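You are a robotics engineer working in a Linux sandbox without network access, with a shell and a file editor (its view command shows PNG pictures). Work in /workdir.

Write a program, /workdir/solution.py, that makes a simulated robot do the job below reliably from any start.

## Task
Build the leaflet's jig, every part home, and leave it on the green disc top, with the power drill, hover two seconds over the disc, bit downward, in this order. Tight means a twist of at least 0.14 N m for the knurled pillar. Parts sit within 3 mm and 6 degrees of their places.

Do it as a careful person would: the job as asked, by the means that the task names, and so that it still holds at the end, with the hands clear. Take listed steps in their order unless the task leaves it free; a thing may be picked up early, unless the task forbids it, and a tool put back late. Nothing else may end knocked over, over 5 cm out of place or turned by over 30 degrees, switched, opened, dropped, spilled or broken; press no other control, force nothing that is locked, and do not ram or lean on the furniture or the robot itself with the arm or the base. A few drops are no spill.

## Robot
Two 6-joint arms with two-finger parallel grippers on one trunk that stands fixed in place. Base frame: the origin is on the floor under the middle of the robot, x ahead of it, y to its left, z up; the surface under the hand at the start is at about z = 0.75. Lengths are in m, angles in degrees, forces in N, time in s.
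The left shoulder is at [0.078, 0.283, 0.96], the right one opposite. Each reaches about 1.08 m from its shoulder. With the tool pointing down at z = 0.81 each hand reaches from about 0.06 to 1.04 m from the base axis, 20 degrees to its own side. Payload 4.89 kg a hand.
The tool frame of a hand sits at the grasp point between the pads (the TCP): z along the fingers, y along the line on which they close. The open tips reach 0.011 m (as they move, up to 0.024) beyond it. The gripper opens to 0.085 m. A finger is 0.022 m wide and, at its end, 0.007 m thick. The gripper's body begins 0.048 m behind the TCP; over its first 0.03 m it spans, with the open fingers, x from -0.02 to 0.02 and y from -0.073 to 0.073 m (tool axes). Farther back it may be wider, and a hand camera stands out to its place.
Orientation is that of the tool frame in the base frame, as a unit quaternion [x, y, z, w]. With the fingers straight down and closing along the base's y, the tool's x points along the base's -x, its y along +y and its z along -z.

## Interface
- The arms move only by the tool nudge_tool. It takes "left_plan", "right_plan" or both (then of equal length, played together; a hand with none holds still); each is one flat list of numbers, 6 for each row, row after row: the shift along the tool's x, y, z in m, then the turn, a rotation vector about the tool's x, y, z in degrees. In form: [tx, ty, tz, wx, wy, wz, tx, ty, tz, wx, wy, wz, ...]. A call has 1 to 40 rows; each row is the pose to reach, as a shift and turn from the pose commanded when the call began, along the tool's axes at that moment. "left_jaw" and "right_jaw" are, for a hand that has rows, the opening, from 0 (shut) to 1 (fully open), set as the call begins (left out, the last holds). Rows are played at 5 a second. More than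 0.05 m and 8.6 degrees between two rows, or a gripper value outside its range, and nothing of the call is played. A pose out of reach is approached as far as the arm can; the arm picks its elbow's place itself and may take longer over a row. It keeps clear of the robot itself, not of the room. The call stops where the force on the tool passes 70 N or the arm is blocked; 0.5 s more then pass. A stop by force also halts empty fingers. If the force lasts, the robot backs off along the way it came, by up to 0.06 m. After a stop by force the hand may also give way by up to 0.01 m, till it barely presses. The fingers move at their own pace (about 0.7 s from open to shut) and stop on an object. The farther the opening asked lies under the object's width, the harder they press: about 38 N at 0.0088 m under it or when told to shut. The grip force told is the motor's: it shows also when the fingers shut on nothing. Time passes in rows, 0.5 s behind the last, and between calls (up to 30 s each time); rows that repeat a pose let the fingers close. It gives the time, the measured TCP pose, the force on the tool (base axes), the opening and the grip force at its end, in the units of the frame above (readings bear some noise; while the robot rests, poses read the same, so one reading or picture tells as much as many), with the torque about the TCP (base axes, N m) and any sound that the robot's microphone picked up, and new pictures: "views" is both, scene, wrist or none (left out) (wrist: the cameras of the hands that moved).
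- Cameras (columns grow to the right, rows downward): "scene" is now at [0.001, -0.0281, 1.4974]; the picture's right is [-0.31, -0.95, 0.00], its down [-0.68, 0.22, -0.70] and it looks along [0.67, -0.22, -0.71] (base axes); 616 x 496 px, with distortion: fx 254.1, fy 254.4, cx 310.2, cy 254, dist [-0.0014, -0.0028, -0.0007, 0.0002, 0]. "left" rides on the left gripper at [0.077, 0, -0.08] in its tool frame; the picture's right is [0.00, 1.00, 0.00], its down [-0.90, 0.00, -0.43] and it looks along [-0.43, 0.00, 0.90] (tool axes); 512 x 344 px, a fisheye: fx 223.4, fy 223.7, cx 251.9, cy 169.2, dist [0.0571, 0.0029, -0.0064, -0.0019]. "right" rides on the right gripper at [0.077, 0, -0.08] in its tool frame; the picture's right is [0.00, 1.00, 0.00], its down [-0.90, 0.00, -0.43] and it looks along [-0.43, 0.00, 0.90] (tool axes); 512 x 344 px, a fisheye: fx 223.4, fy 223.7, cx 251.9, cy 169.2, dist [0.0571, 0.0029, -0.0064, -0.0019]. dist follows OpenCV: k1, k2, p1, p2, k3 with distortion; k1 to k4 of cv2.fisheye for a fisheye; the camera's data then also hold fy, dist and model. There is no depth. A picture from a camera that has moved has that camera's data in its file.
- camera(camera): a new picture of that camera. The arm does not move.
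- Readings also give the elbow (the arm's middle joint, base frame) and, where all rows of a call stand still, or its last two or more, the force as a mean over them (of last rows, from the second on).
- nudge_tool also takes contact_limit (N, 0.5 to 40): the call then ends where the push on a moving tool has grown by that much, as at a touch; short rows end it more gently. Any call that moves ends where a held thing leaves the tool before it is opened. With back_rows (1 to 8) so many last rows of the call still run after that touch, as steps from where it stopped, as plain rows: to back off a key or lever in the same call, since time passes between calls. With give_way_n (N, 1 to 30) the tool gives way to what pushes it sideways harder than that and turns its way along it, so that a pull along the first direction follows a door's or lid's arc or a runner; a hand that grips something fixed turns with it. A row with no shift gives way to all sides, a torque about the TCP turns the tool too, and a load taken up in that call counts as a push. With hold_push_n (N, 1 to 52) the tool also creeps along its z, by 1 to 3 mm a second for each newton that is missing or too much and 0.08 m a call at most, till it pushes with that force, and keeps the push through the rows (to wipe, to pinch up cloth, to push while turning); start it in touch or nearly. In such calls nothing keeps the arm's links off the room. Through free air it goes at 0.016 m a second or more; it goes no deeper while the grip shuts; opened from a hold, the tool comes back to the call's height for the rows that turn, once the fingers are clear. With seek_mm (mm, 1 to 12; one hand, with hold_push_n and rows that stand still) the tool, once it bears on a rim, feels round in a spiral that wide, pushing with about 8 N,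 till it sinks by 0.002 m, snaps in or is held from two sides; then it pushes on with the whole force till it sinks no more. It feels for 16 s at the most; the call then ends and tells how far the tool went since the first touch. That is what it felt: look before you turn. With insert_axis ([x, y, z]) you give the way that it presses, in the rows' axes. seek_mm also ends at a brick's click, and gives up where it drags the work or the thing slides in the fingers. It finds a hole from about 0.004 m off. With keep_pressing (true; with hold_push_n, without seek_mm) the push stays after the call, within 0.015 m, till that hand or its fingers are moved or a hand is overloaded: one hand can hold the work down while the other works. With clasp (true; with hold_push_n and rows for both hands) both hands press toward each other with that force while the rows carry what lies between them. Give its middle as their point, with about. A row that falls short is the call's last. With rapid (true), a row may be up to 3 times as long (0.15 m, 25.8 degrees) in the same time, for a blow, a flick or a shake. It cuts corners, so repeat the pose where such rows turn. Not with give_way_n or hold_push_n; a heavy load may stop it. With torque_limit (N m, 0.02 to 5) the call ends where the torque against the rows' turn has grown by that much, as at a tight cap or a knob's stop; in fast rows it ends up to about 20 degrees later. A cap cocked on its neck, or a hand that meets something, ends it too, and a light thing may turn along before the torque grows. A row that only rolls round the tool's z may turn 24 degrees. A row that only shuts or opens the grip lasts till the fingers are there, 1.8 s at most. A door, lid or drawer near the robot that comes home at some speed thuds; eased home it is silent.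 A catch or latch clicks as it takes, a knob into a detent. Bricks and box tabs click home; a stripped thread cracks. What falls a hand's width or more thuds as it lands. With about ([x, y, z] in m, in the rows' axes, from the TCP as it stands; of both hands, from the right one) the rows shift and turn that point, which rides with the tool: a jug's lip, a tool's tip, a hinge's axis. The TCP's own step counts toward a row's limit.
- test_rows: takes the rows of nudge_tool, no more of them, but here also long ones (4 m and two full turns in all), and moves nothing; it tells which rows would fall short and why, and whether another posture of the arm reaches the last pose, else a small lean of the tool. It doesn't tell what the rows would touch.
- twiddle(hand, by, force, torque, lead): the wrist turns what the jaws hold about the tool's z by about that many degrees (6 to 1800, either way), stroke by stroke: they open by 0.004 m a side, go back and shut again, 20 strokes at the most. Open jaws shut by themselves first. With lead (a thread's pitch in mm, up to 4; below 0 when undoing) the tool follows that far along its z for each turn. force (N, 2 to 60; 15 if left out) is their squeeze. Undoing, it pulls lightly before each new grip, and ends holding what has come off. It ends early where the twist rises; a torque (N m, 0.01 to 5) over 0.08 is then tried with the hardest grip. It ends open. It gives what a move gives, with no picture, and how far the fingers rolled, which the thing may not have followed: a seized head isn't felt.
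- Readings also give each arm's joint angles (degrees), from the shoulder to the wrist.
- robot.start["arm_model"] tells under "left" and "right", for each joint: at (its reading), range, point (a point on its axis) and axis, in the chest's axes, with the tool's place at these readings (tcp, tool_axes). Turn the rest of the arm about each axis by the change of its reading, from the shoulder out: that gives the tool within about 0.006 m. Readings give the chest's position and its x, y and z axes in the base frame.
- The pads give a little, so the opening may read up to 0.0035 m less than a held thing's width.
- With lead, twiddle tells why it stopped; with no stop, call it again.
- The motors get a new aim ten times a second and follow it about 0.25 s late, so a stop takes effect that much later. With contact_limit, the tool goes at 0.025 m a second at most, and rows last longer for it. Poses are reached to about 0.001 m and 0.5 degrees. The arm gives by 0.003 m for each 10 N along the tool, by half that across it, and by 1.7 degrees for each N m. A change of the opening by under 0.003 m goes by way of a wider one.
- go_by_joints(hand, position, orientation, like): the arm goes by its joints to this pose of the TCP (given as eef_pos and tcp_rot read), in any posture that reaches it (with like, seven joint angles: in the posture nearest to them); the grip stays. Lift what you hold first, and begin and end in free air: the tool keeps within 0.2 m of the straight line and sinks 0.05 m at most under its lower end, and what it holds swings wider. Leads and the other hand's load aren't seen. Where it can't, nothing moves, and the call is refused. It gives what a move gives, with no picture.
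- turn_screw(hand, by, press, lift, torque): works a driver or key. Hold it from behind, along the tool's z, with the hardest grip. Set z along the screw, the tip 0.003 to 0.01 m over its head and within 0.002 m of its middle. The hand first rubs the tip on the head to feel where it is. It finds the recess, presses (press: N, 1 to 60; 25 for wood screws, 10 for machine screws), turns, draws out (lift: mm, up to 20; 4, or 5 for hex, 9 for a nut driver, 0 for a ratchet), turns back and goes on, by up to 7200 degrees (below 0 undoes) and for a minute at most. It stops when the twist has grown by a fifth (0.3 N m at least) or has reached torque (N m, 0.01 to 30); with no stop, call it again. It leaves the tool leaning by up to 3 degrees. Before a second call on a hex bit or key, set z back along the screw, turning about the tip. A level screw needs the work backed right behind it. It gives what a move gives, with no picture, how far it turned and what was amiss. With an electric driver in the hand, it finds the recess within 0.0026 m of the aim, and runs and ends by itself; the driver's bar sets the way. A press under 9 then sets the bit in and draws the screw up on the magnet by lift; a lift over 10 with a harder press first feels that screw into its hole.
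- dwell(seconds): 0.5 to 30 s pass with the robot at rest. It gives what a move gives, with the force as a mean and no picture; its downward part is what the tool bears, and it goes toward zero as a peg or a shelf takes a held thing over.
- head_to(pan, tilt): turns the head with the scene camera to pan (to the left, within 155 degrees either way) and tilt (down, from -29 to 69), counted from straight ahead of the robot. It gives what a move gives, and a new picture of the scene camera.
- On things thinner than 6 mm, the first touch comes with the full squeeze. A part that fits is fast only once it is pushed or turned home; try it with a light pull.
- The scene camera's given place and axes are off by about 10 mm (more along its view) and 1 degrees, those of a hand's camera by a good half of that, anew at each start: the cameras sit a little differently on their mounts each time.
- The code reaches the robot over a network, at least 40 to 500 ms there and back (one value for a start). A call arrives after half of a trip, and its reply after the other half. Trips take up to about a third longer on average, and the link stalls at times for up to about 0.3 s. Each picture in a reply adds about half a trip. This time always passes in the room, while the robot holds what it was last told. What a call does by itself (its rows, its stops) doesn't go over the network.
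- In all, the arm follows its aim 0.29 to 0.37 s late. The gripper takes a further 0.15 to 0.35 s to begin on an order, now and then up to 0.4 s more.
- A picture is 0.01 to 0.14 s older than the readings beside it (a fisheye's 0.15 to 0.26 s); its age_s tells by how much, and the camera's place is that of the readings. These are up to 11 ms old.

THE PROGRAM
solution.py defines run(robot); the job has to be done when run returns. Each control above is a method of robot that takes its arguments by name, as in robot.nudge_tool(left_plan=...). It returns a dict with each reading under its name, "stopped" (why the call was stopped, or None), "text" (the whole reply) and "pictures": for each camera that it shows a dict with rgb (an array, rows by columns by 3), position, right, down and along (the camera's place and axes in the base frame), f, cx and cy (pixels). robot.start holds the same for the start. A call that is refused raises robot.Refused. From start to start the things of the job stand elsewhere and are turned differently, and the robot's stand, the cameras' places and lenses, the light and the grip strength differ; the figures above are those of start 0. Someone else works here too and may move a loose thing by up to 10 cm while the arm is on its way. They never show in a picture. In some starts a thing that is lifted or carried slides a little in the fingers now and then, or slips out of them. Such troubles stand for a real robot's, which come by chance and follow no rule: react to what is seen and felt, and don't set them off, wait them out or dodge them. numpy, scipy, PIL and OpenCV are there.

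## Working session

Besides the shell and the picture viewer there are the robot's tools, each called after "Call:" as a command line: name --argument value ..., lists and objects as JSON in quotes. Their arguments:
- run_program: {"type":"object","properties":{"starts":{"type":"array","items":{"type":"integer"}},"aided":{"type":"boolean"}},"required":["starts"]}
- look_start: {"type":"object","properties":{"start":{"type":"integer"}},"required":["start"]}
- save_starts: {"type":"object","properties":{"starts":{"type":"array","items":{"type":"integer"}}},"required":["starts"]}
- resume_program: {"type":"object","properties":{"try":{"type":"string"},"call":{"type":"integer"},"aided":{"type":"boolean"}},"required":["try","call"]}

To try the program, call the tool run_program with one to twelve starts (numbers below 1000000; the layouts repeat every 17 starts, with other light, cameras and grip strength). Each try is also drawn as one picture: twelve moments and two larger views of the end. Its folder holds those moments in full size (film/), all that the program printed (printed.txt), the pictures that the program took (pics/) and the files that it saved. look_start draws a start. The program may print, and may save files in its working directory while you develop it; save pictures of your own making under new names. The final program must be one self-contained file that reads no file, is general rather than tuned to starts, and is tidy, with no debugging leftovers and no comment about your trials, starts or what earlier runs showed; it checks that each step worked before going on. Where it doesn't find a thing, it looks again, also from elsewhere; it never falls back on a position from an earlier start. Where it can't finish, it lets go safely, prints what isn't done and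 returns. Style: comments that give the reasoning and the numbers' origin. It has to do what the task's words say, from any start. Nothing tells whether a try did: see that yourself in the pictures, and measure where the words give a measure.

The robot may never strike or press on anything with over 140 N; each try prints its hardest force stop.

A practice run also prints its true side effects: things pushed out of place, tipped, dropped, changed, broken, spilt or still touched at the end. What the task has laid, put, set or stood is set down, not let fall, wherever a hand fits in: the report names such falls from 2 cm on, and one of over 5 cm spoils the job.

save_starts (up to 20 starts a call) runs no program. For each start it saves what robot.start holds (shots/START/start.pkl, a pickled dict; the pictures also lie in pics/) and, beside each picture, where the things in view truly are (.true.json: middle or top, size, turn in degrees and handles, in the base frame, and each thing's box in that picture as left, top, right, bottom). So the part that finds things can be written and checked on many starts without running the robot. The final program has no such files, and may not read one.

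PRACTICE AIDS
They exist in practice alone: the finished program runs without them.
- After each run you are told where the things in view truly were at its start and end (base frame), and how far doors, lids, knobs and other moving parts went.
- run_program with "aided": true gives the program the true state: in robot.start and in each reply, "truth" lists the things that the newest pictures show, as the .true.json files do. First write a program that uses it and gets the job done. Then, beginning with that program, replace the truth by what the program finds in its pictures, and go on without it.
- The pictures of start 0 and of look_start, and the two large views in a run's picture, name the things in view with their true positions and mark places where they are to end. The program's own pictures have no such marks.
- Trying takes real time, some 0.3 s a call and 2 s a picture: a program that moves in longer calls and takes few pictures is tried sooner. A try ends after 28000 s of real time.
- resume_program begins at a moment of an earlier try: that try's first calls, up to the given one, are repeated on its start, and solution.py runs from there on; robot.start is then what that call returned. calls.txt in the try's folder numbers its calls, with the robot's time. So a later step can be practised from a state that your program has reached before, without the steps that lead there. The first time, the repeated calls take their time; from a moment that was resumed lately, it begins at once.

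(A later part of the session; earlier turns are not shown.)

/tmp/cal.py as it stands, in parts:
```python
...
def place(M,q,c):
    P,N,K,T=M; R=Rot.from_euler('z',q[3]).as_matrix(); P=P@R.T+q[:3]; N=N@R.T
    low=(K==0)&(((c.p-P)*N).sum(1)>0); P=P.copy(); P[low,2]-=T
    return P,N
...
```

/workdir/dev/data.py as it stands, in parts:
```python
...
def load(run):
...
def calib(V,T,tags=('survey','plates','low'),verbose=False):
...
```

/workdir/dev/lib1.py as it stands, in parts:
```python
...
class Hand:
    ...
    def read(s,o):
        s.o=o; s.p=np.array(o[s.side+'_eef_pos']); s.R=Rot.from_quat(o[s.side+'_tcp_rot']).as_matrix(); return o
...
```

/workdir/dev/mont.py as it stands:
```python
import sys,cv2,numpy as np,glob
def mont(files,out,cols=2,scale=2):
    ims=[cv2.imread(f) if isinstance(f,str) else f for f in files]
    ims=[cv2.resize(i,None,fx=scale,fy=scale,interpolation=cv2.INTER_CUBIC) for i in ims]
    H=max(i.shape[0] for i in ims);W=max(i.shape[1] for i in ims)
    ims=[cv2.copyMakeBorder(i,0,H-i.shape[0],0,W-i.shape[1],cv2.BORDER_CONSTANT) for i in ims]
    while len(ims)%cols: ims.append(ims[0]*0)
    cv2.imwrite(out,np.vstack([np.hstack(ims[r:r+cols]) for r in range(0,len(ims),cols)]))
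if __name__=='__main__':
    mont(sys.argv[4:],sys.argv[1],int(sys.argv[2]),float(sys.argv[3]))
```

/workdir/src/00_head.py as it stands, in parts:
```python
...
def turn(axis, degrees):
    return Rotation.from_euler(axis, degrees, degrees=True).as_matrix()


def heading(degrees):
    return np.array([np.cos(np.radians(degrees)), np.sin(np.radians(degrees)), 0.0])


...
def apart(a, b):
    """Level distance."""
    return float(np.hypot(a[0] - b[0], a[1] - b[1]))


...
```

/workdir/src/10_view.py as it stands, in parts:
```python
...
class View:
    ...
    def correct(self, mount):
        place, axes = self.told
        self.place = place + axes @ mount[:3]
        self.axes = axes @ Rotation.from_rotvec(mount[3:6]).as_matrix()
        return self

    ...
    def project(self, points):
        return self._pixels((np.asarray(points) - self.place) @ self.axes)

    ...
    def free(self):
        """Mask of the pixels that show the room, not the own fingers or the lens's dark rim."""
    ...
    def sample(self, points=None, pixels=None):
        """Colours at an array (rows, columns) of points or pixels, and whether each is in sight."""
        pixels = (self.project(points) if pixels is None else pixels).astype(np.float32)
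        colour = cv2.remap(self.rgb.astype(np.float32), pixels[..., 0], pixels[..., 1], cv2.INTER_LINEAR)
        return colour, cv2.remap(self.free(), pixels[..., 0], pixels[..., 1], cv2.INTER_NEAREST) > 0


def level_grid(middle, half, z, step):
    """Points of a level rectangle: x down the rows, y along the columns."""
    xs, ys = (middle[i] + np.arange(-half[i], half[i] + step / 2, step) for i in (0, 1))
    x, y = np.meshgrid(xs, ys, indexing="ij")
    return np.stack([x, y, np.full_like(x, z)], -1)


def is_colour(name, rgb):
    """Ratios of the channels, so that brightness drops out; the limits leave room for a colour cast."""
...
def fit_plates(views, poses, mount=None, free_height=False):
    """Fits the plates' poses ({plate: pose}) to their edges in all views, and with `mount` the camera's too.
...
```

View /workdir/pics/m.png

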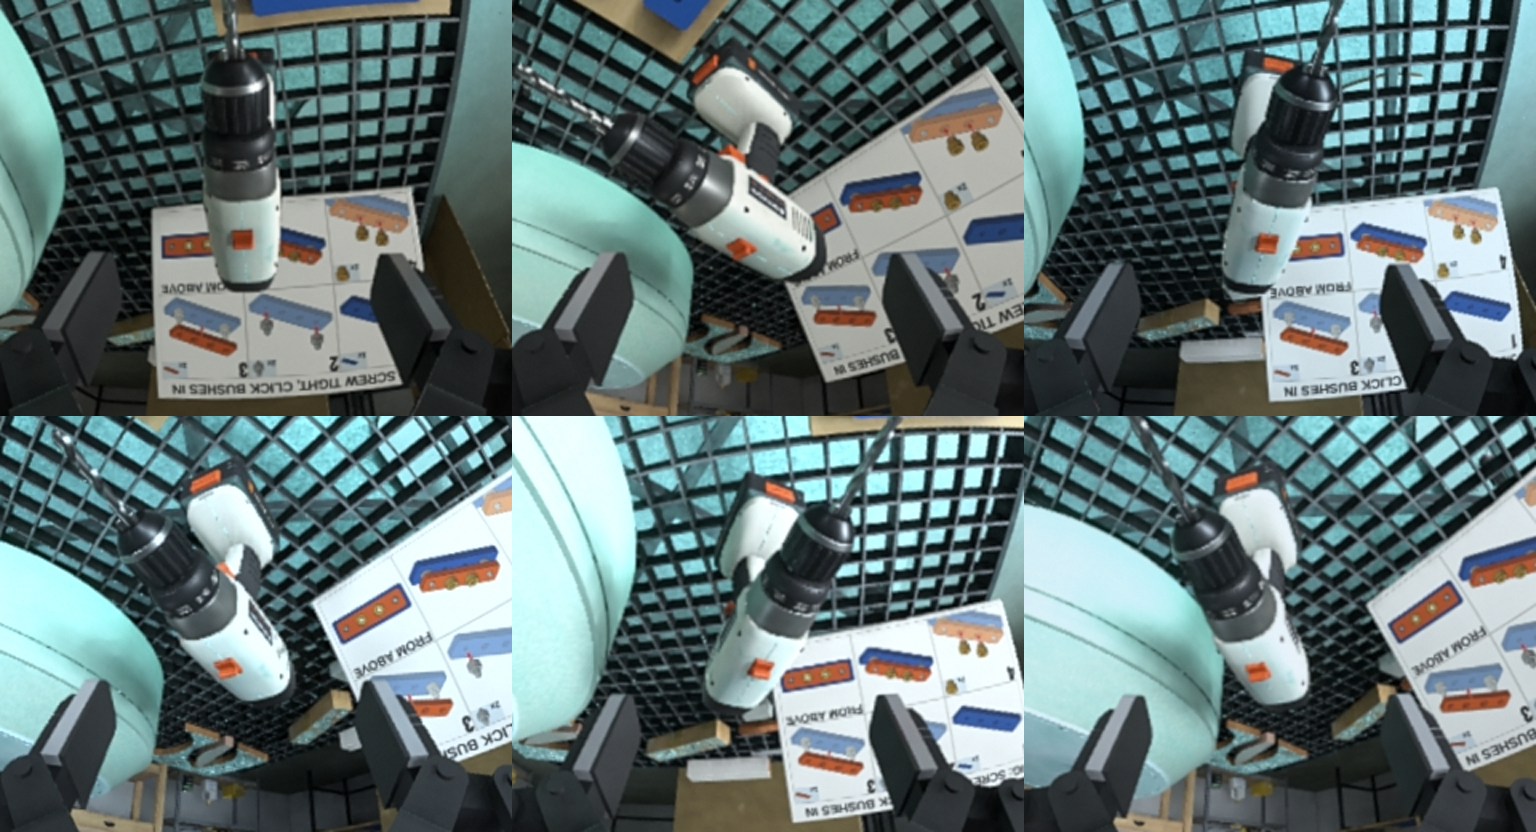

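```bash
cd /workdir && python3 - <<'E'
exec(open('/workdir/dev/data.py').read())
import pickle
ims=[];M={}
for s in (17,19,20,22,23,25):
    V,T,L=load(f'/workdir/runs/008_start{s}')
    poses,mount=calib(V,T); M[s]=mount
    parts=T['knurled pillar']+T['drill bush']
    for t,v in V:
        if t in('knurled pillar','drill bush'):
            c=min((p['centre'] for p in T[t]),key=lambda c:apart(c,v.place+[0.097,0,0]))
            u=v.project(np.array(c)).astype(int)
            ims.append(v.rgb[u[1]-40:u[1]+40,u[0]-40:u[0]+40,::-1])
pickle.dump(M,open('/workdir/dev/mounts.pkl','wb'))
mont(ims,'/workdir/pics/m.png',8,2.4)
E
```

```text
(no output)
```

View /workdir/pics/m.png

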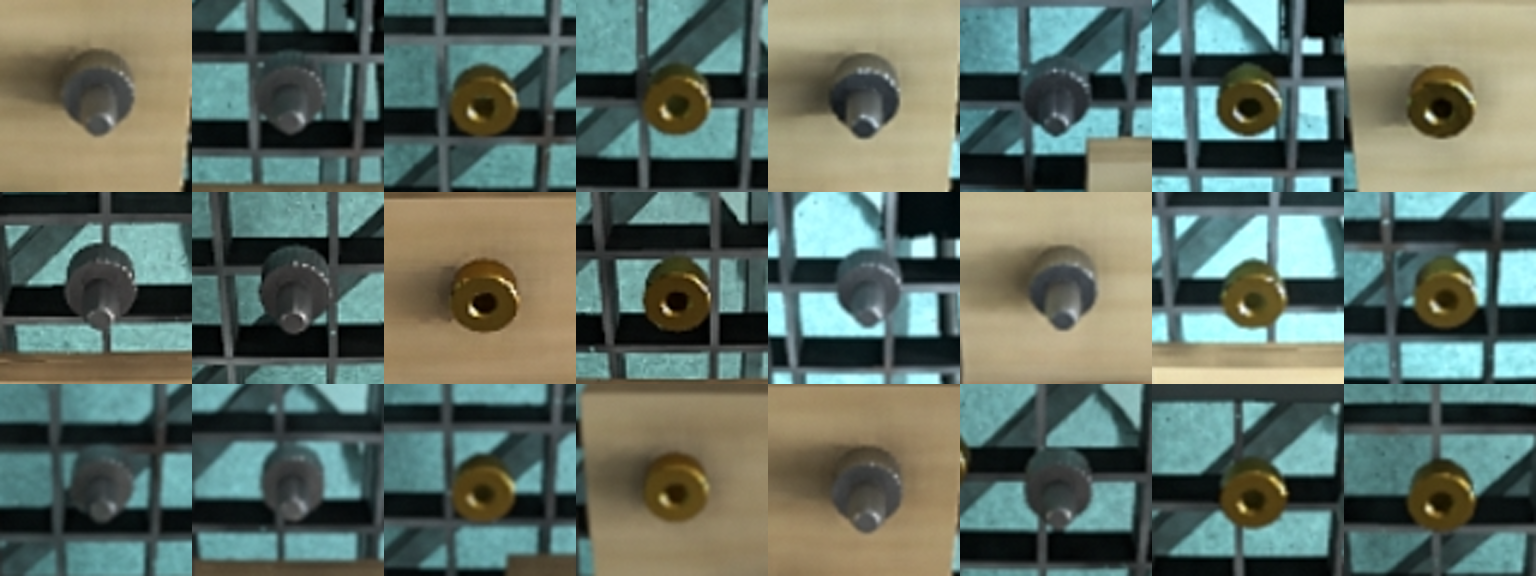

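```bash
cd /workdir && python3 - <<'E'
exec(open('/workdir/dev/data.py').read())
for s in (17,19,20,22,23,25):
    V,T,L=load(f'/workdir/runs/008_start{s}')
    print(s)
    for tags in (('survey','plates'),('survey','plates','low','drill'),('survey','plates','low','drill','knurled pillar','drill bush')):
        for t,v in V: v.correct(np.zeros(6))
        poses,mount=calib(V,T,tags,True)
    # per view pose with plates fixed at truth
    P={p:Pose(np.array(T['jig '+p.name][0]['centre'])+UP*p.thick/2,-90.) for p in (BASE,BRIDGE)}
    if s in (17,22):
      for (t,v),l in zip(V,L):
        if t in('disc','scene','grip'): continue
        q,_,sh=fit_plates([v],poses,None)
        print('   ',t[:6],np.round(l[3]['left_eef_pos'],3),round(sh,2),[np.round((q[p].place-P[p].place)[:2]*1000,1) for p in q], l[2].get('age_s'))
E
```

```text
17
[ 0.0011  0.0061  0.0008 -0.0173 -0.0033 -0.0044] 0.82 [(array([-1.72,  0.  ,  0.29]), np.float64(0.02)), (array([-1.91, -0.03, -0.33]), np.float64(0.03))] 2.4
[ 0.0001  0.0092  0.0002 -0.0105 -0.0006 -0.0039] 0.68 [(array([-1.64,  0.09,  1.02]), np.float64(-0.04)), (array([-1.74,  0.18,  0.77]), np.float64(0.02))] 2.7
[ 0.0002  0.0102  0.0002 -0.0092 -0.0008 -0.0039] 0.48 [(array([-1.48,  0.08,  1.54]), np.float64(-0.04)), (array([-1.61,  0.23,  1.89]), np.float64(0.02))] 2.1
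    survey [0.574 0.039 1.05 ] 0.8 [array([-1.1,  0.2]), array([-1.8, -0.2])] 0.171
    survey [0.576 0.18  1.052] 0.79 [array([-1.5,  0.5]), array([-1.6,  0.2])] 0.168
    survey [0.572 0.341 1.05 ] 0.81 [array([-1.6,  0.3]), array([-1.9,  0.4])] 0.179
    plates [0.644 0.346 1.049] 0.74 [array([-1.6, -0.4]), array([-1.4, -0.5])] 0.17
    plates [0.648 0.228 1.06 ] 0.79 [array([-1.4,  0. ]), array([-1.5, -0. ])] 0.192
    drill [0.728 0.164 1.1  ] 0.4 [array([-1.4, -0.5]), array([-1.6,  0.2])] 0.163
    drill [0.764 0.257 1.088] 0.28 [array([-1.7,  0.3]), array([-0.6, -3.1])] 0.183
    low [0.605 0.344 0.888] 0.66 [array([-1.4,  0.2]), array([-1.7,  0.5])] 0.178
    knurle [0.534 0.354 0.861] 0.04 [array([-1.5,  0.1]), array([-0.7, -0.8])] 0.181
    knurle [0.442 0.343 0.86 ] 0.0 [array([-1.5,  0.1]), array([-1.6,  0.2])] 0.169
    drill  [0.501 0.031 0.862] 0.06 [array([-1.5,  0.1]), array([-1.4,  0.4])] 0.183
    drill  [0.427 0.207 0.86 ] 0.0 [array([-1.5,  0.1]), array([-1.6,  0.2])] 0.19
19
[ 0.0035 -0.0003 -0.0023 -0.0111  0.0055  0.0005] 0.83 [(array([-0.73, -1.16,  0.03]), np.float64(-0.13)), (array([-0.57, -1.11, -0.5 ]), np.float64(-0.12))] 1.0
[ 0.0029  0.0037 -0.0038 -0.0028  0.007   0.0003] 0.65 [(array([-0.56, -0.96,  1.23]), np.float64(-0.08)), (array([-0.5 , -0.87,  0.98]), np.float64(-0.08))] 1.3
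[ 0.003   0.0036 -0.0038 -0.0029  0.0068  0.0004] 0.44 [(array([-0.55, -0.96,  1.2 ]), np.float64(-0.08)), (array([-0.5 , -0.88,  0.93]), np.float64(-0.11))] 3.2
20
[ 0.0047 -0.0046  0.007  -0.0041  0.0019  0.0086] 0.85 [(array([-0.96,  1.17, -1.94]), np.float64(0.01)), (array([-0.85,  1.21, -2.32]), np.float64(0.03))] 1.2
[ 0.0046 -0.003   0.0053 -0.0016  0.0021  0.0086] 0.73 [(array([-0.84,  1.33, -0.76]), np.float64(0.03)), (array([-0.82,  1.39, -0.9 ]), np.float64(0.02))] 1.6
[ 0.0046 -0.003   0.0054 -0.0016  0.0023  0.0086] 0.5 [(array([-0.82,  1.32, -0.79]), np.float64(0.03)), (array([-0.82,  1.36, -0.77]), np.float64(0.05))] 2.3
22
[ 0.0014 -0.0068 -0.0048 -0.015   0.0022  0.0018] 0.81 [(array([-0.28,  0.78, -3.03]), np.float64(0.02)), (array([-0.29,  0.66, -3.3 ]), np.float64(0.03))] 1.7
[-0.0001 -0.0035 -0.0079 -0.01    0.0061  0.0018] 0.65 [(array([-0.12,  1.15, -0.11]), np.float64(0.04)), (array([-0.26,  1.05, -0.07]), np.float64(0.05))] 1.4
[-0.0002 -0.003  -0.008  -0.0094  0.0064  0.0021] 0.47 [(array([-0.13,  1.14,  0.33]), np.float64(0.02)), (array([-0.29,  1.16,  0.6 ]), np.float64(0.06))] 2.0
    survey [ 0.723 -0.008  1.05 ] 0.89 [array([-0. ,  1.6]), array([-0.4,  1.3])] 0.191
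    survey [0.727 0.13  1.051] 0.84 [array([-0.3,  1.1]), array([-0.5,  0.9])] 0.187
    survey [0.726 0.29  1.05 ] 0.82 [array([-0.3,  0.9]), array([-0.4,  0.7])] 0.209
    plates [0.794 0.295 1.048] 0.75 [array([-0.2,  0.8]), array([-0.1,  0.6])] 0.186
    plates [0.798 0.178 1.06 ] 0.76 [array([-0.1,  1.1]), array([0.1, 1.1])] 0.187
    drill [0.895 0.019 1.099] 0.42 [array([-0.1,  1. ]), array([-0.3,  1.2])] 0.182
    drill [0.934 0.111 1.088] 0.04 [array([ 1.2, -2.2]), array([-0.3,  1.2])] 0.208
    low [0.785 0.234 0.888] 0.79 [array([-0.2,  1.2]), array([-0.3,  1.2])] 0.193
    knurle [0.576 0.314 0.86 ] 0.0 [array([-0.1,  1.1]), array([-0.3,  1.2])] 0.192
    knurle [0.685 0.244 0.86 ] 0.18 [array([-0.1,  1.1]), array([0.1, 1.7])] 0.191
    drill  [0.617 0.179 0.86 ] 0.0 [array([-0.1,  1.1]), array([-0.3,  1.2])] 0.193
    drill  [0.69  0.032 0.858] 0.27 [array([7.7479e+09, 1.9243e+10]), array([-0.2,  1.6])] 0.208
23
[ 0.0014  0.0004 -0.0105 -0.0257  0.0062 -0.0004] 0.74 [(array([ 0.53,  0.66, -1.13]), np.float64(-0.06)), (array([ 0.32,  0.6 , -2.02]), np.float64(-0.11))] 1.2
[-0.0004  0.0049 -0.0116 -0.0164  0.0108  0.0006] 0.64 [(array([0.6 , 0.81, 0.07]), np.float64(-0.09)), (array([ 0.58,  0.8 , -0.27]), np.float64(-0.07))] 1.7
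[-0.0001  0.0056 -0.0115 -0.0157  0.0102  0.    ] 0.48 [(array([0.68, 0.8 , 0.67]), np.float64(-0.07)), (array([0.76, 0.79, 0.69]), np.float64(-0.06))] 2.3
25
[ 0.0013 -0.002  -0.0023 -0.0051  0.0013 -0.0045] 0.84 [(array([1.61, 0.2 , 1.69]), np.float64(-0.06)), (array([1.52, 0.17, 1.15]), np.float64(-0.01))] 0.9
[ 0.0005  0.0008 -0.0021  0.0021  0.0033 -0.0046] 0.63 [(array([1.7 , 0.27, 1.01]), np.float64(-0.02)), (array([1.62, 0.34, 0.8 ]), np.float64(-0.0))] 2.3
[ 0.0005  0.0012 -0.002   0.0027  0.0033 -0.0047] 0.43 [(array([1.77, 0.25, 1.15]), np.float64(-0.02)), (array([1.67, 0.29, 1.24]), np.float64(-0.04))] 2.9
```

```bash
cd /workdir && cat > dev/p1.py <<'E'
exec(open('/workdir/dev/data.py').read())
M=pickle.load(open('/workdir/dev/mounts.pkl','rb'))
ims=[]
def disc(r,step): 
    n=int(np.ceil(r/step)); y,x=np.mgrid[-n:n+1,-n:n+1]; return (np.hypot(x,y)<=r/step).astype(np.float32)
for s in (17,19,20,22,23,25):
    V,T,L=load(f'/workdir/runs/008_start{s}')
    b=T['jig base'][0]['centre']
    vs=[v.correct(M[s]) for t,v in V if t=='survey']
    g=level_grid((b[0]-0.2,b[1]-0.05),(0.13,0.26),0.776,0.001)
    rgbs=[v.sample(g) for v in vs]
    w=np.array([m for c,m in rgbs],float)[...,None]+1e-6; C=np.array([c for c,m in rgbs])
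    mean=(C*w).sum(0)/w.sum(0)
    red=(C[...,0]+4)/(C[...,1]+4)
    lo=np.where(w[...,0]>0.5,red,9).min(0)
    im=np.hstack([mean[...,::-1],cv2.cvtColor(np.clip((lo-0.6)*400,0,255).astype(np.uint8),cv2.COLOR_GRAY2BGR)]).astype(np.uint8)
    ims.append(im)
    for t in T['knurled pillar']:
        i,j=np.round((np.array(t['centre'][:2])-g[0,0,:2])/0.001).astype(int)
        print(s,[tuple(C[k,i-6:i+7,j-6:j+7].mean((0,1)).round().astype(int).tolist()) for k in range(3)],'finger',vs[0].rgb[200:215,140:150].mean((0,1)).round())
mont(ims,'/workdir/pics/m.png',1,1)
E
python3 dev/p1.py
```

```text
17 [(85, 86, 84), (85, 87, 80), (90, 91, 87)] finger [104. 132. 128.]
17 [(74, 77, 78), (73, 78, 79), (76, 82, 83)] finger [104. 132. 128.]
19 [(96, 103, 104), (69, 73, 69), (75, 83, 87)] finger [181. 227. 236.]
19 [(67, 80, 86), (68, 76, 80), (83, 93, 98)] finger [181. 227. 236.]
20 [(71, 71, 67), (66, 66, 64), (71, 72, 70)] finger [169. 204. 189.]
20 [(68, 70, 69), (68, 68, 66), (85, 84, 81)] finger [169. 204. 189.]
22 [(107, 116, 121), (92, 105, 111), (102, 115, 122)] finger [218. 245. 244.]
22 [(107, 111, 109), (91, 93, 90), (114, 122, 123)] finger [218. 245. 244.]
23 [(63, 69, 69), (65, 71, 72), (76, 86, 87)] finger [112. 147. 140.]
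23 [(67, 72, 75), (65, 69, 71), (76, 81, 81)] finger [112. 147. 140.]
25 [(97, 96, 90), (85, 83, 78), (80, 79, 75)] finger [142. 176. 167.]
25 [(70, 72, 71), (85, 90, 89), (79, 84, 83)] finger [142. 176. 167.]
```

View /workdir/pics/m.png

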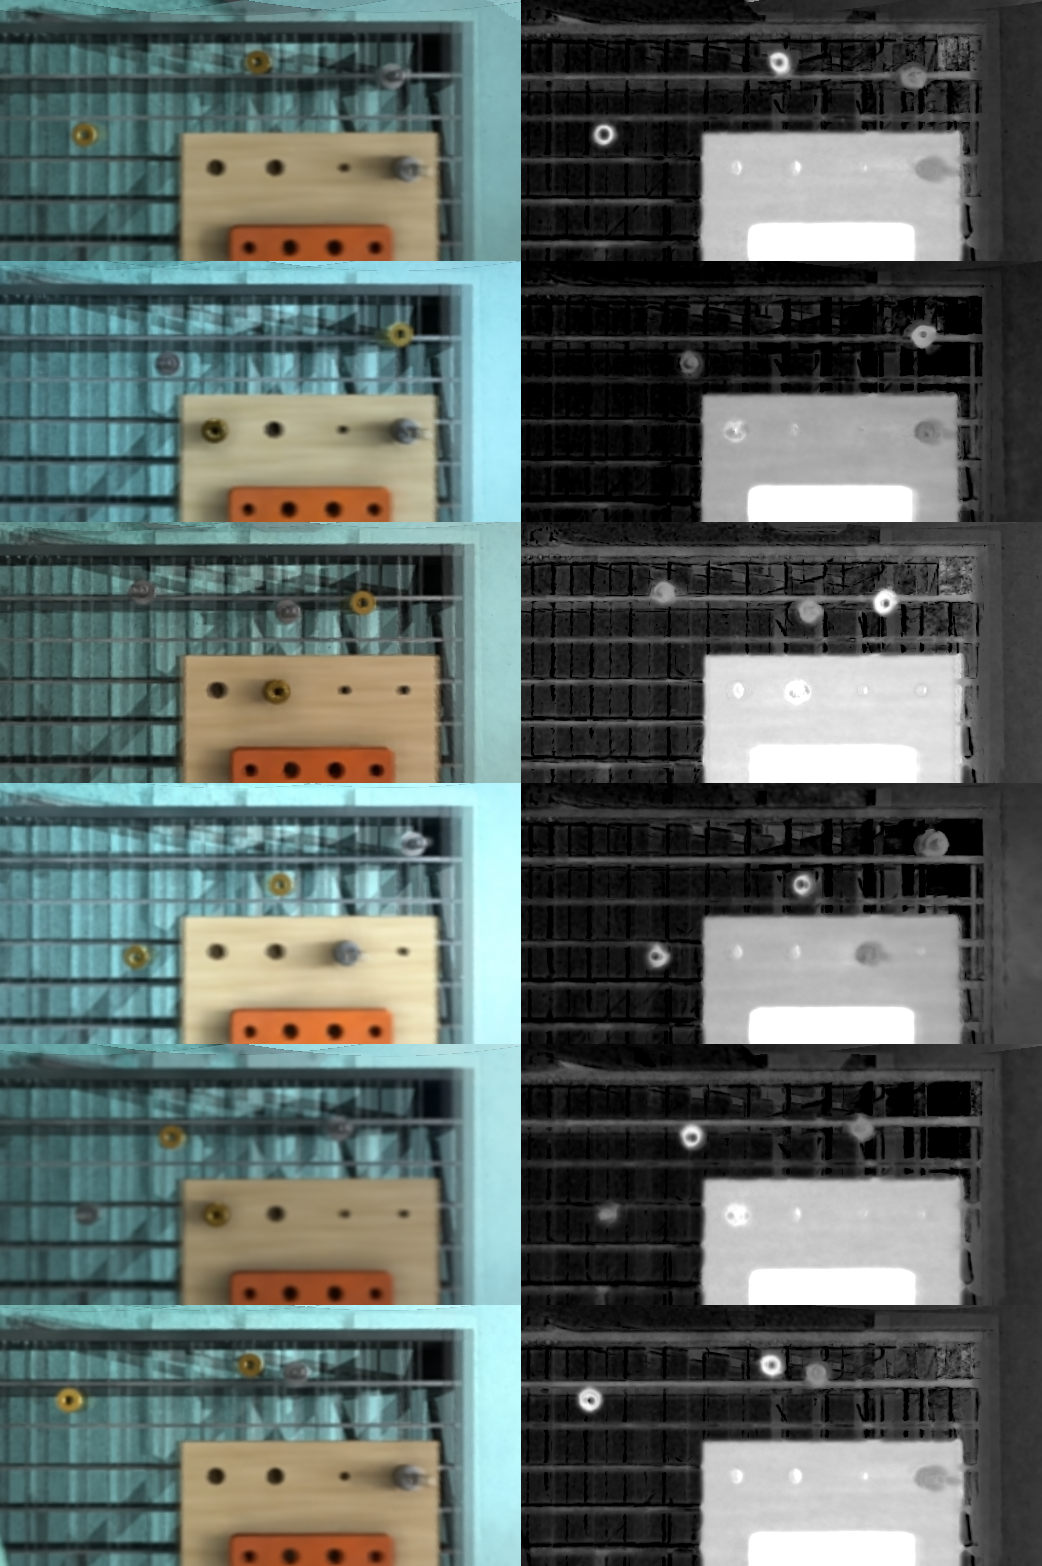

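```bash
cd /workdir && cat > dev/p2.py <<'E'
exec(open('/workdir/dev/data.py').read())
M=pickle.load(open('/workdir/dev/mounts.pkl','rb'))
ims=[]
for s in (17,19,20,22,23,25):
    V,T,L=load(f'/workdir/runs/008_start{s}')
    b=np.array(T['jig base'][0]['centre'])
    vs=[v.correct(M[s]) for t,v in V if t=='survey']
    wood=np.median(vs[1].sample(level_grid(b+[-0.125,0,0],(0.01,0.1),0.77,0.004))[0].reshape(-1,3),0)
    pil=[v.sample(level_grid(t['centre'],(0.007,0.007),t['foot_top_z'][0]+0.026,0.002))[0].mean((0,1)) for t in T['knurled pillar'] for v in vs]
    floor=np.percentile(vs[0].sample(level_grid(b+[-0.125,-0.22,0],(0.03,0.03),0.77,0.004))[0].reshape(-1,3),80,axis=0)
    lr=lambda c:np.log(c[0]/c[2]).round(2)
    print(s,wood.round(),lr(wood),np.log(wood[1]/wood[2]).round(2),'pil',np.array([lr(p)-lr(wood) for p in pil]),'floor',(lr(floor)-lr(wood)).round(2))
    for t,v in V:
        if t=='disc': ims.append(v.rgb[...,::-1])
    if s in (17,22,25): ims.append(L[0] and cv2.imread(f'/workdir/runs/008_start{s}/pics/000_right.png'))
mont(ims[:12],'/workdir/pics/m.png',4,0.75)
E
python3 dev/p2.py
```

```text
17 [174. 158. 121.] 0.37 0.27 pil [-0.35 -0.3  -0.32 -0.43 -0.45 -0.46] floor -0.8
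19 [177. 171. 140.] 0.23 0.2 pil [-0.26 -0.25 -0.35 -0.49 -0.42 -0.41] floor -0.74
20 [161. 137. 101.] 0.47 0.3 pil [-0.44 -0.45 -0.46 -0.48 -0.46 -0.44] floor -0.8
22 [215. 201. 163.] 0.28 0.21 pil [-0.38 -0.44 -0.46 -0.29 -0.28 -0.35] floor -0.75
23 [147. 132. 101.] 0.37 0.27 pil [-0.47 -0.49 -0.52 -0.48 -0.46 -0.45] floor -0.81
25 [176. 155. 116.] 0.41 0.29 pil [-0.37 -0.33 -0.35 -0.44 -0.47 -0.45] floor -0.81
```

View /workdir/pics/m.png

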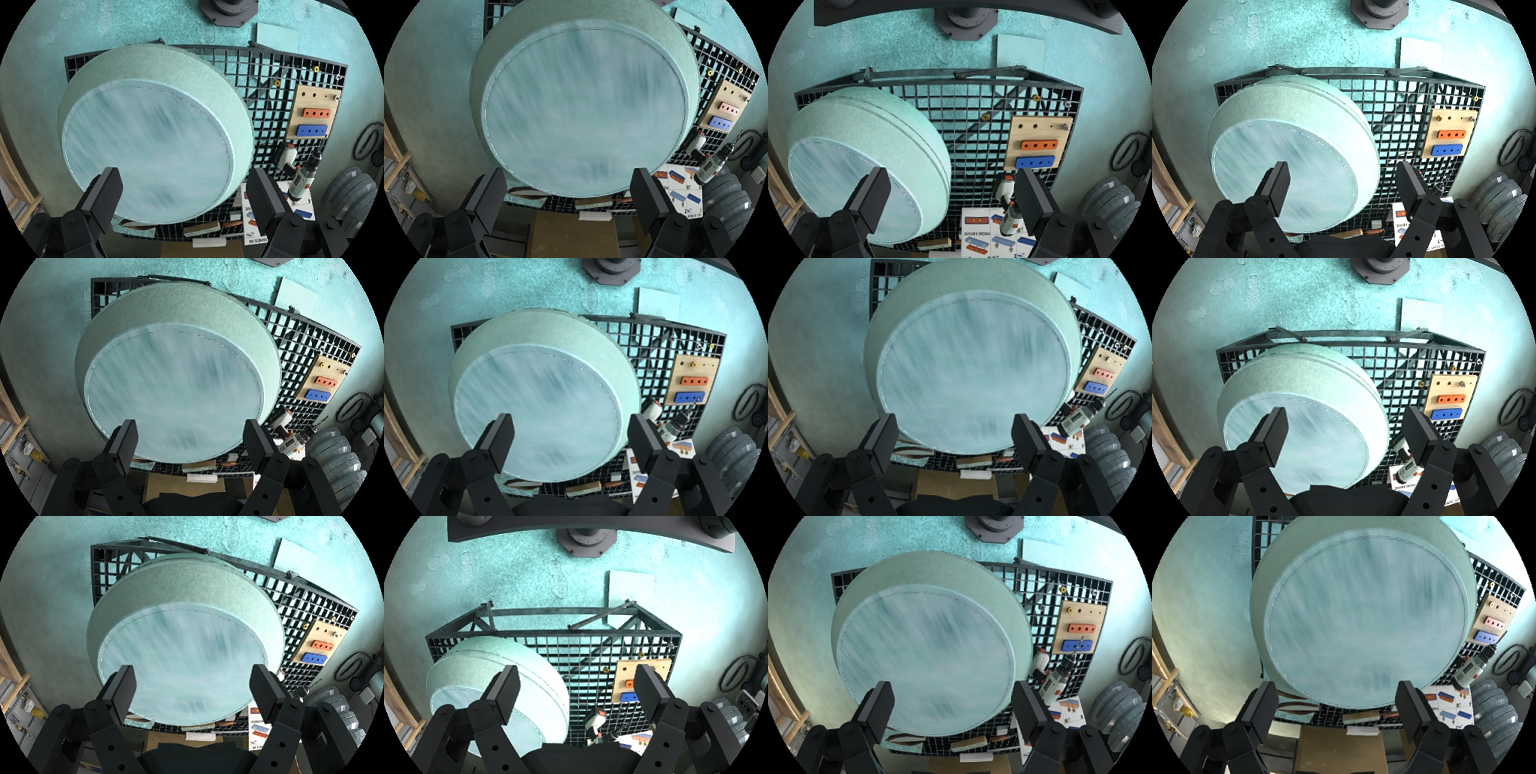

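```bash
cd /workdir && cat > dev/p3.py <<'E'
exec(open('/workdir/dev/data.py').read())
M=pickle.load(open('/workdir/dev/mounts.pkl','rb'))
ims=[]
for s in (17,19,20,22,23,25):
    V,T,L=load(f'/workdir/runs/008_start{s}')
    c=np.array(T['round green disc'][0]['centre'])
    for t,v in V:
        if t=='disc':
            g=level_grid((0.8,-0.43),(0.42,0.42),0.997,0.004)
            rgb,seen=v.sample(g)
            sig=np.log((rgb[...,2]+4)/(rgb[...,1]+4))
            im=cv2.cvtColor(np.clip(128+sig*1200,0,255).astype(np.uint8)*seen,cv2.COLOR_GRAY2BGR)
            i,j=((c[:2]-g[0,0,:2])/0.004).round().astype(int)
            cv2.circle(im,(int(j),int(i)),2,(0,0,255),-1)
            ims.append(im)
            if s in(17,22):
              rs=np.arange(0.19,0.26,0.005)
              pts=np.array([[at(c,0.997)+r*heading(a) for a in range(120,250,4)] for r in rs]); col,_=v.sample(pts)
              print(s,np.round(np.median(np.log(col[...,2]/col[...,1]),1)*100).astype(int),np.median(col[...,1],1).astype(int))
    # drill oranges
    d=T['power drill'][0]; dc=np.array(d['centre']); A=turn('z',d['yaw'])
    out=[]
    for t,v in V:
        if t in('survey','plates','drill','low'):
            v.correct(M[s]); m=(is_colour('bridge',v.rgb)&(v.free()>0)).astype(np.uint8)
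            n,lab,st,cen=cv2.connectedComponentsWithStats(m)
            row=[]
            for name,p in (('sw',[0.016,0,0.987]),('rel',[0.078,0,0.789])):
                P=at(dc,0)+A@np.array(p); u=v.project(P); k=np.argmin(np.linalg.norm(cen[1:]-u,axis=1))+1
                if np.linalg.norm(cen[k]-u)<6:
                    r=v.ray(cen[k]); X=v.place+r*(p[2]-v.place[2])/r[2]; e=A.T@(X-P)*1000
                    row.append(f"{name}({e[0]:.0f},{e[1]:.0f};{st[k,4]*(np.linalg.norm(P-v.place)/223*1000)**2:.0f})")
            out.append(t[0]+':'+''.join(row))
    print(s,' '.join(out))
mont(ims,'/workdir/pics/m.png',6,1.2)
E
python3 dev/p3.py
```

```text
17 [ 3  2  2  3  2  2  2  2  2  2  2  2  2  1 -3] [155 156 157 159 159 159 158 159 160 159 157 158 161 165 162]
17 [ 3  3  2  3  3  2  2  2  2  2  2  2  2  2 -1] [146 145 146 149 149 149 149 150 151 150 147 139 152 164 152]
17 s:rel(2,-1;553) s:rel(3,9;259) s: p:rel(2,-2;552) p:rel(2,-7;267) d:sw(9,0;174) d:sw(8,-5;204)rel(2,-2;424) l:
19 s:rel(3,5;445) s:rel(4,3;586) s: p:rel(3,1;519) p:sw(10,4;233)rel(3,4;480) d:sw(8,4;173)rel(2,4;337) d:sw(8,-2;170)rel(2,1;388) l:
20 s:rel(3,0;532) s:rel(5,1;543) s:rel(5,-2;763) p:rel(4,-3;614) p:sw(10,-2;311)rel(4,-4;451) d:sw(9,2;221)rel(3,-1;480) d:sw(10,-4;208)rel(3,-2;522) l:
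22 [1 2 1 2 2 2 2 1 2 2 2 2 1 1 1] [186 189 187 188 189 192 194 197 193 193 193 194 196 196 198]
22 [2 2 2 2 2 2 2 2 1 2 2 2 2 1 1] [182 181 180 179 181 183 183 183 183 182 183 184 180 183 189]
22 s:rel(4,1;334) s:rel(4,2;476) s:rel(6,7;312) p:rel(5,-2;552) p:sw(13,1;219)rel(4,0;495) d:sw(10,3;164)rel(2,1;326) d:sw(11,-4;168)rel(2,-1;424) l:rel(9,-2;689)
23 s:rel(2,-1;518) s:rel(2,-3;567) s:rel(3,-4;705) p:rel(2,-5;500) p:sw(8,-3;250)rel(2,-4;463) d:sw(8,-0;155)rel(2,6;199) d:sw(7,-6;166)rel(1,-4;444) l:
25 s:rel(0,-2;558) s:rel(1,-2;698) s: p:rel(0,-3;748) p:sw(5,-0;243)rel(-0,-2;621) d:sw(4,0;183)rel(-0,-1;424) d:sw(5,-3;188)rel(0,-2;541) l:
```

View /workdir/pics/m.png

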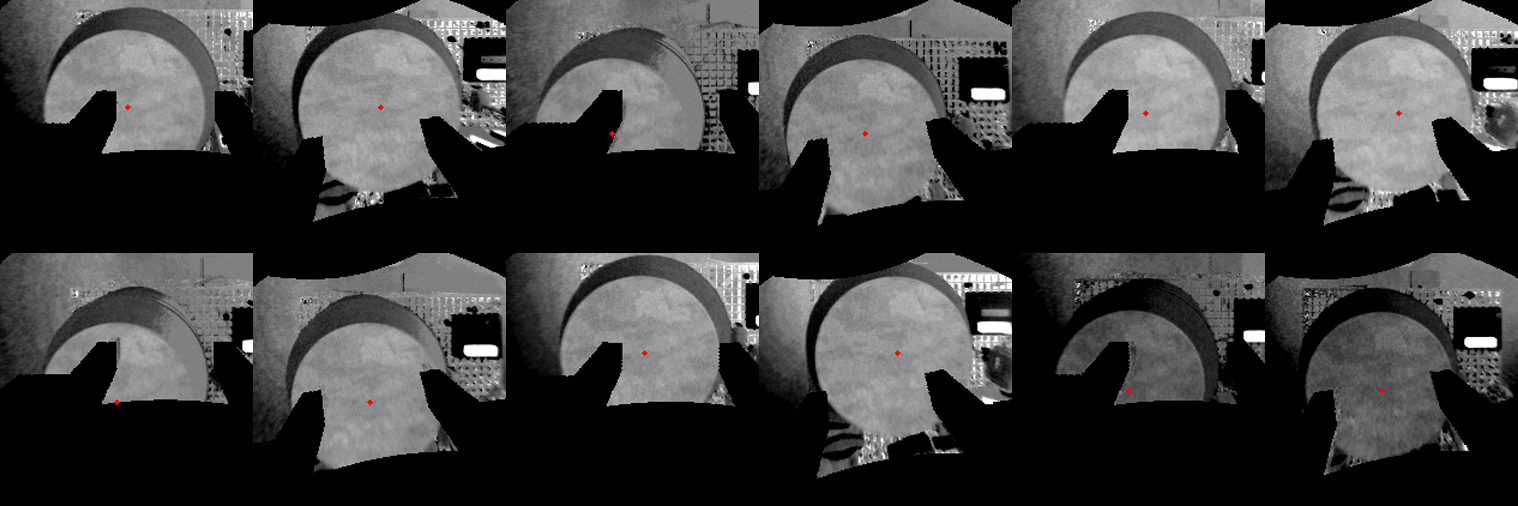

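```bash
cd /workdir && cat dev/ex4.py | head -70; echo ------; cat dev/ex5.py | head -50; tail -c 1500 runs/008_start17/printed.txt
```

```text
def run(robot):
    try: run_(robot)
    finally: save()
def run_(robot):
    L=Hand(robot,'left'); st=robot.start
    base=np.array(things(st,'jig base')[0]['centre']); byaw=0
    def pick(g,R,jaw):
        L.move((g+UP*0.08,R),jaw=jaw); L.move(g,step=0.02); L.move(jaw=0,rest=4); L.rep('shut'); L.move(g+UP*0.08,step=0.03); L.rep('lifted')
    def now():
        L.move((np.array([base[0]-0.02,base[1],0.9]),DOWN)); L.tru('jig b','pillar','bush')
        t=L.thing('jig base')[0]; return np.array(t['centre']),(t['yaw']+90+90)%180-90
    for t,sg in zip(things(st,'knurled pillar'),(1,-1)):
        c=np.array(t['centre']); pick(np.array([c[0],c[1],t['foot_top_z'][0]+0.037]),DOWN,0.55)
        hole=np.array([base[0],base[1],0.784])+rz(byaw)@[0,0.062*sg,0]
        L.move(hole+UP*0.08,hole+UP*0.04,step=0.03)
        L.move(hole+UP*0.028,step=0.002,contact_limit=4); L.rep('touch')
        L.move(rest=4,hold_push_n=6,seek_mm=3); L.rep('seek')
        L.call('twiddle',hand='left',by=1800,lead=1.25,torque=0.06); L.rep('twiddle'); L.tru('base','pillar')
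        L.move((np.r_[L.p[:2],0.8115],DOWN)); L.move(jaw=0,rest=4); L.rep('shut')
        L.move(rest=6,hold_push_n=12); L.rep('push')
        for a in range(12):
            L.move((L.aim[0],L.aim[1]@rz(3)),rest=2); L.rep('turn')
            if abs(L.o['left_ft_torque'][2])>(0.3 if sg>0 else 2): break
        L.tru('base','pillar')
        if sg>0:
            for a in range(8):
                L.move((L.aim[0],L.aim[1]@rz(-2)),rest=2); L.rep('undo')
            L.tru('base','pillar')
            L.move((L.aim[0],L.aim[1]@rz(60)),turn=2,torque_limit=0.3,hold_push_n=12); L.rep('limit')
            L.tru('base','pillar')
        L.move(jaw=0.55,rest=3); L.move(L.p+UP*0.07)
        base,byaw=now()
    t=L.thing('jig bridge')[0]; c=np.array(t['centre']); R=rz((t['yaw']+180)%180-90-90)@DOWN
    pick(np.array([c[0],c[1],0.77+0.024]),R,0.7)
    R=rz(byaw-90)@DOWN; g=np.array([base[0],base[1],0.799+0.024])
    L.move((g+UP*0.05,R),g+UP*0.02,step=0.03); L.shot('bridge')
    L.move(g-UP*0.003,step=0.002,contact_limit=5); L.rep('touch'); L.tru('jig b')
    L.move(rest=6,hold_push_n=10); L.rep('push'); L.tru('jig b')
    L.move(jaw=0.7,rest=3); L.move(L.p+UP*0.06)
    base,byaw=now()
    for t,sg in zip(things(st,'drill bush'),(1,-1)):
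        c=np.array(t['centre']); pick(np.array([c[0],c[1],t['foot_top_z'][0]+0.038]),DOWN,0.55)
        hole=np.array([base[0],base[1],0.811])+rz(byaw)@[0,0.022*sg,0]
        L.move((hole+UP*0.08,R),hole+UP*0.041,step=0.03); L.shot('bush')
        L.move(hole+UP*0.024,step=0.002,contact_limit=4); L.rep('touch')
        L.move(rest=4,hold_push_n=8,seek_mm=3); L.rep('seek'); L.tru('jig b','bush')
        for k in range(10):
            L.move(L.aim[0]-UP*0.0015,rest=2); L.rep('press')
            if L.o['left_wrist_force'][2]>35: break
        L.tru('jig b','bush')
        L.move(L.p+UP*0.003,rest=2); L.rep('back')
        L.move(jaw=0.55,rest=3); L.move(L.p+UP*0.06)
        base,byaw=now()
    for a in (-60,60):
        L.move(look(base+UP*0.02,0.19,rz(a/3)@ry(-35)@DOWN)); L.shot('side')
------
def run(robot):
    try: run_(robot)
    finally: save()
def run_(robot):
    L=Hand(robot,'left'); L.rep('start'); c=L.p.copy()
    def roll(by,per,pre=0,jaw=None,rest=0,**k):
        n=int(np.ceil(abs(by)/per)); rows=[0.]*6*pre
        for i in range(1,n+1): rows+=[0,0,0,0,0,by*i/n]
        rows+=rows[-6:]*rest
        if jaw is not None: k['left_jaw']=jaw
        o=L.call('nudge_tool',left_plan=rows,**k)
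        L.aim=(L.p,L.R) if o['stopped'] else (L.aim[0],L.aim[1]@rz(by))
        return o
    for i in range(12):
        o=roll(165,24,pre=3 if i else 0,jaw=0,torque_limit=0.12); L.rep('turn')
        if o['stopped']: break
        o=roll(-165,24,pre=3,jaw=0.42); L.rep('back')
        if i==3: L.tru('base','pillar')
    L.tru('base','pillar')
    L.move(jaw=0.42,rest=3); L.move((np.r_[L.p[:2],0.8105],DOWN)); L.move(jaw=0,rest=4); L.rep('shut')
    L.move(rest=6,hold_push_n=12); L.rep('push')
    for a in range(14):
        L.move((L.aim[0],L.aim[1]@rz(2)),rest=1); L.rep('turn')
        if abs(L.o['left_ft_torque'][2])>0.28: break
    L.tru('base','pillar')
    for a in range(12):
        L.move((L.aim[0],L.aim[1]@rz(-1.5)),rest=1); L.rep('undo')
    L.tru('base','pillar')
    L.move(rest=6,hold_push_n=25); L.rep('push')
    for a in range(14):
        L.move((L.aim[0],L.aim[1]@rz(4)),rest=1); L.rep('turn')
    L.tru('base','pillar')
time_s: 44.3
left_eef_pos: [0.4508, 0.3023, 0.9966]
left_tcp_rot: [0.0, 1.0, 0.0, 0.002]
left_wrist_force: [-0.5, -0.5, -0.2]
left_ft_torque: [0.01, 0.0, -0.02]
left_width: 0.0511
left_grasp_force: 0.1
left_joint angles: [-2.4, -11.1, 0.0, 121.8, 110.9, 90.0, -2.3]
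left_elbow: [-0.0226, 0.4078, 1.3753]
right_eef_pos: [0.579, -0.4994, 1.2478]
right_tcp_rot: [-0.087, 0.992, 0.008, 0.086]
right_wrist_force: [-0.1, 0.0, -0.1]
right_ft_torque: [-0.04, 0.06, -0.02]
right_width: 0.0851
right_grasp_force: 0.0
right_joint angles: [-26.4, -1.9, 0.0, 79.0, 85.0, 84.1, -35.9]
right_elbow: [0.048, -0.4082, 1.385]
left joints allow a turn about the tool's z of: [170.0, -170.0]
chest position: [0.0, 0.0, 0.9601]
chest axes: [[1.0, 0.0001, 0.0], [-0.0001, 1.0, 0.0], [0.0, 0.0, 1.0]]
head pan, tilt: [-19.1, 46.5]
```

```bash
cd /workdir && cat > dev/p4.py <<'E'
exec(open('/workdir/dev/data.py').read())
M=pickle.load(open('/workdir/dev/mounts.pkl','rb'))
OFF={17:(-1.6,.1,0),19:(-.55,-.9,0),20:(-.8,1.3,0),22:(-.2,1.1,0),23:(.65,.8,0),25:(1.7,.3,0)}
rays={'sw':[],'rel':[],'tr':[]}
for s in (17,19,20,22,23,25):
    V,T,L=load(f'/workdir/runs/008_start{s}')
    d=T['power drill'][0]; dc=at(d['centre'],0)+np.array(OFF[s])/1000; A=turn('z',d['yaw'])
    for t,v in V:
        if t in('survey','plates','drill','low'):
            v.correct(M[s]); m=(is_colour('bridge',v.rgb)&(v.free()>0)).astype(np.uint8)
            n,lab,st,cen=cv2.connectedComponentsWithStats(m)
            for name,p in (('sw',[0.018,0,0.981]),('rel',[0.08,0,0.789]),('tr',[0.031,0,0.897])):
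                P=dc+A@np.array(p); u=v.project(P); k=np.argmin(np.linalg.norm(cen[1:]-u,axis=1))+1
                if np.linalg.norm(cen[k]-u)<7: rays[name].append((A.T@(v.place-dc),A.T@v.ray(cen[k]),t))
for k,R in rays.items():
    f=lambda x:np.concatenate([np.cross(x-o,r) for o,r,t in R])*1000
    x=least_squares(f,[0,0,0.9],loss='cauchy').x
    print(k,len(R),x,np.round([np.linalg.norm(np.cross(x-o,r))*1000 for o,r,t in R],1))
E
python3 dev/p4.py
```

```text
sw 17 [0.017  0.0002 0.9817] [0.6 0.7 1.5 0.8 0.7 0.4 0.3 0.6 1.3 1.  0.6 1.  0.8 0.6 2.2 1.5 1.6]
rel 39 [ 0.0782 -0.0002  0.7857] [2.7 9.1 1.2 7.2 0.6 1.6 1.9 1.8 2.5 3.  1.1 0.3 1.7 0.3 0.3 3.2 0.8 0.2 0.7 2.2 8.4 1.3 1.3 0.8 1.  1.1 1.  1.1 0.9 0.9 1.8 7.1 1.3 2.5 1.4 1.4 1.3 0.8 0.1]
tr 2 [ 0.031  -0.0009  0.8841] [0.4 0.4]
```

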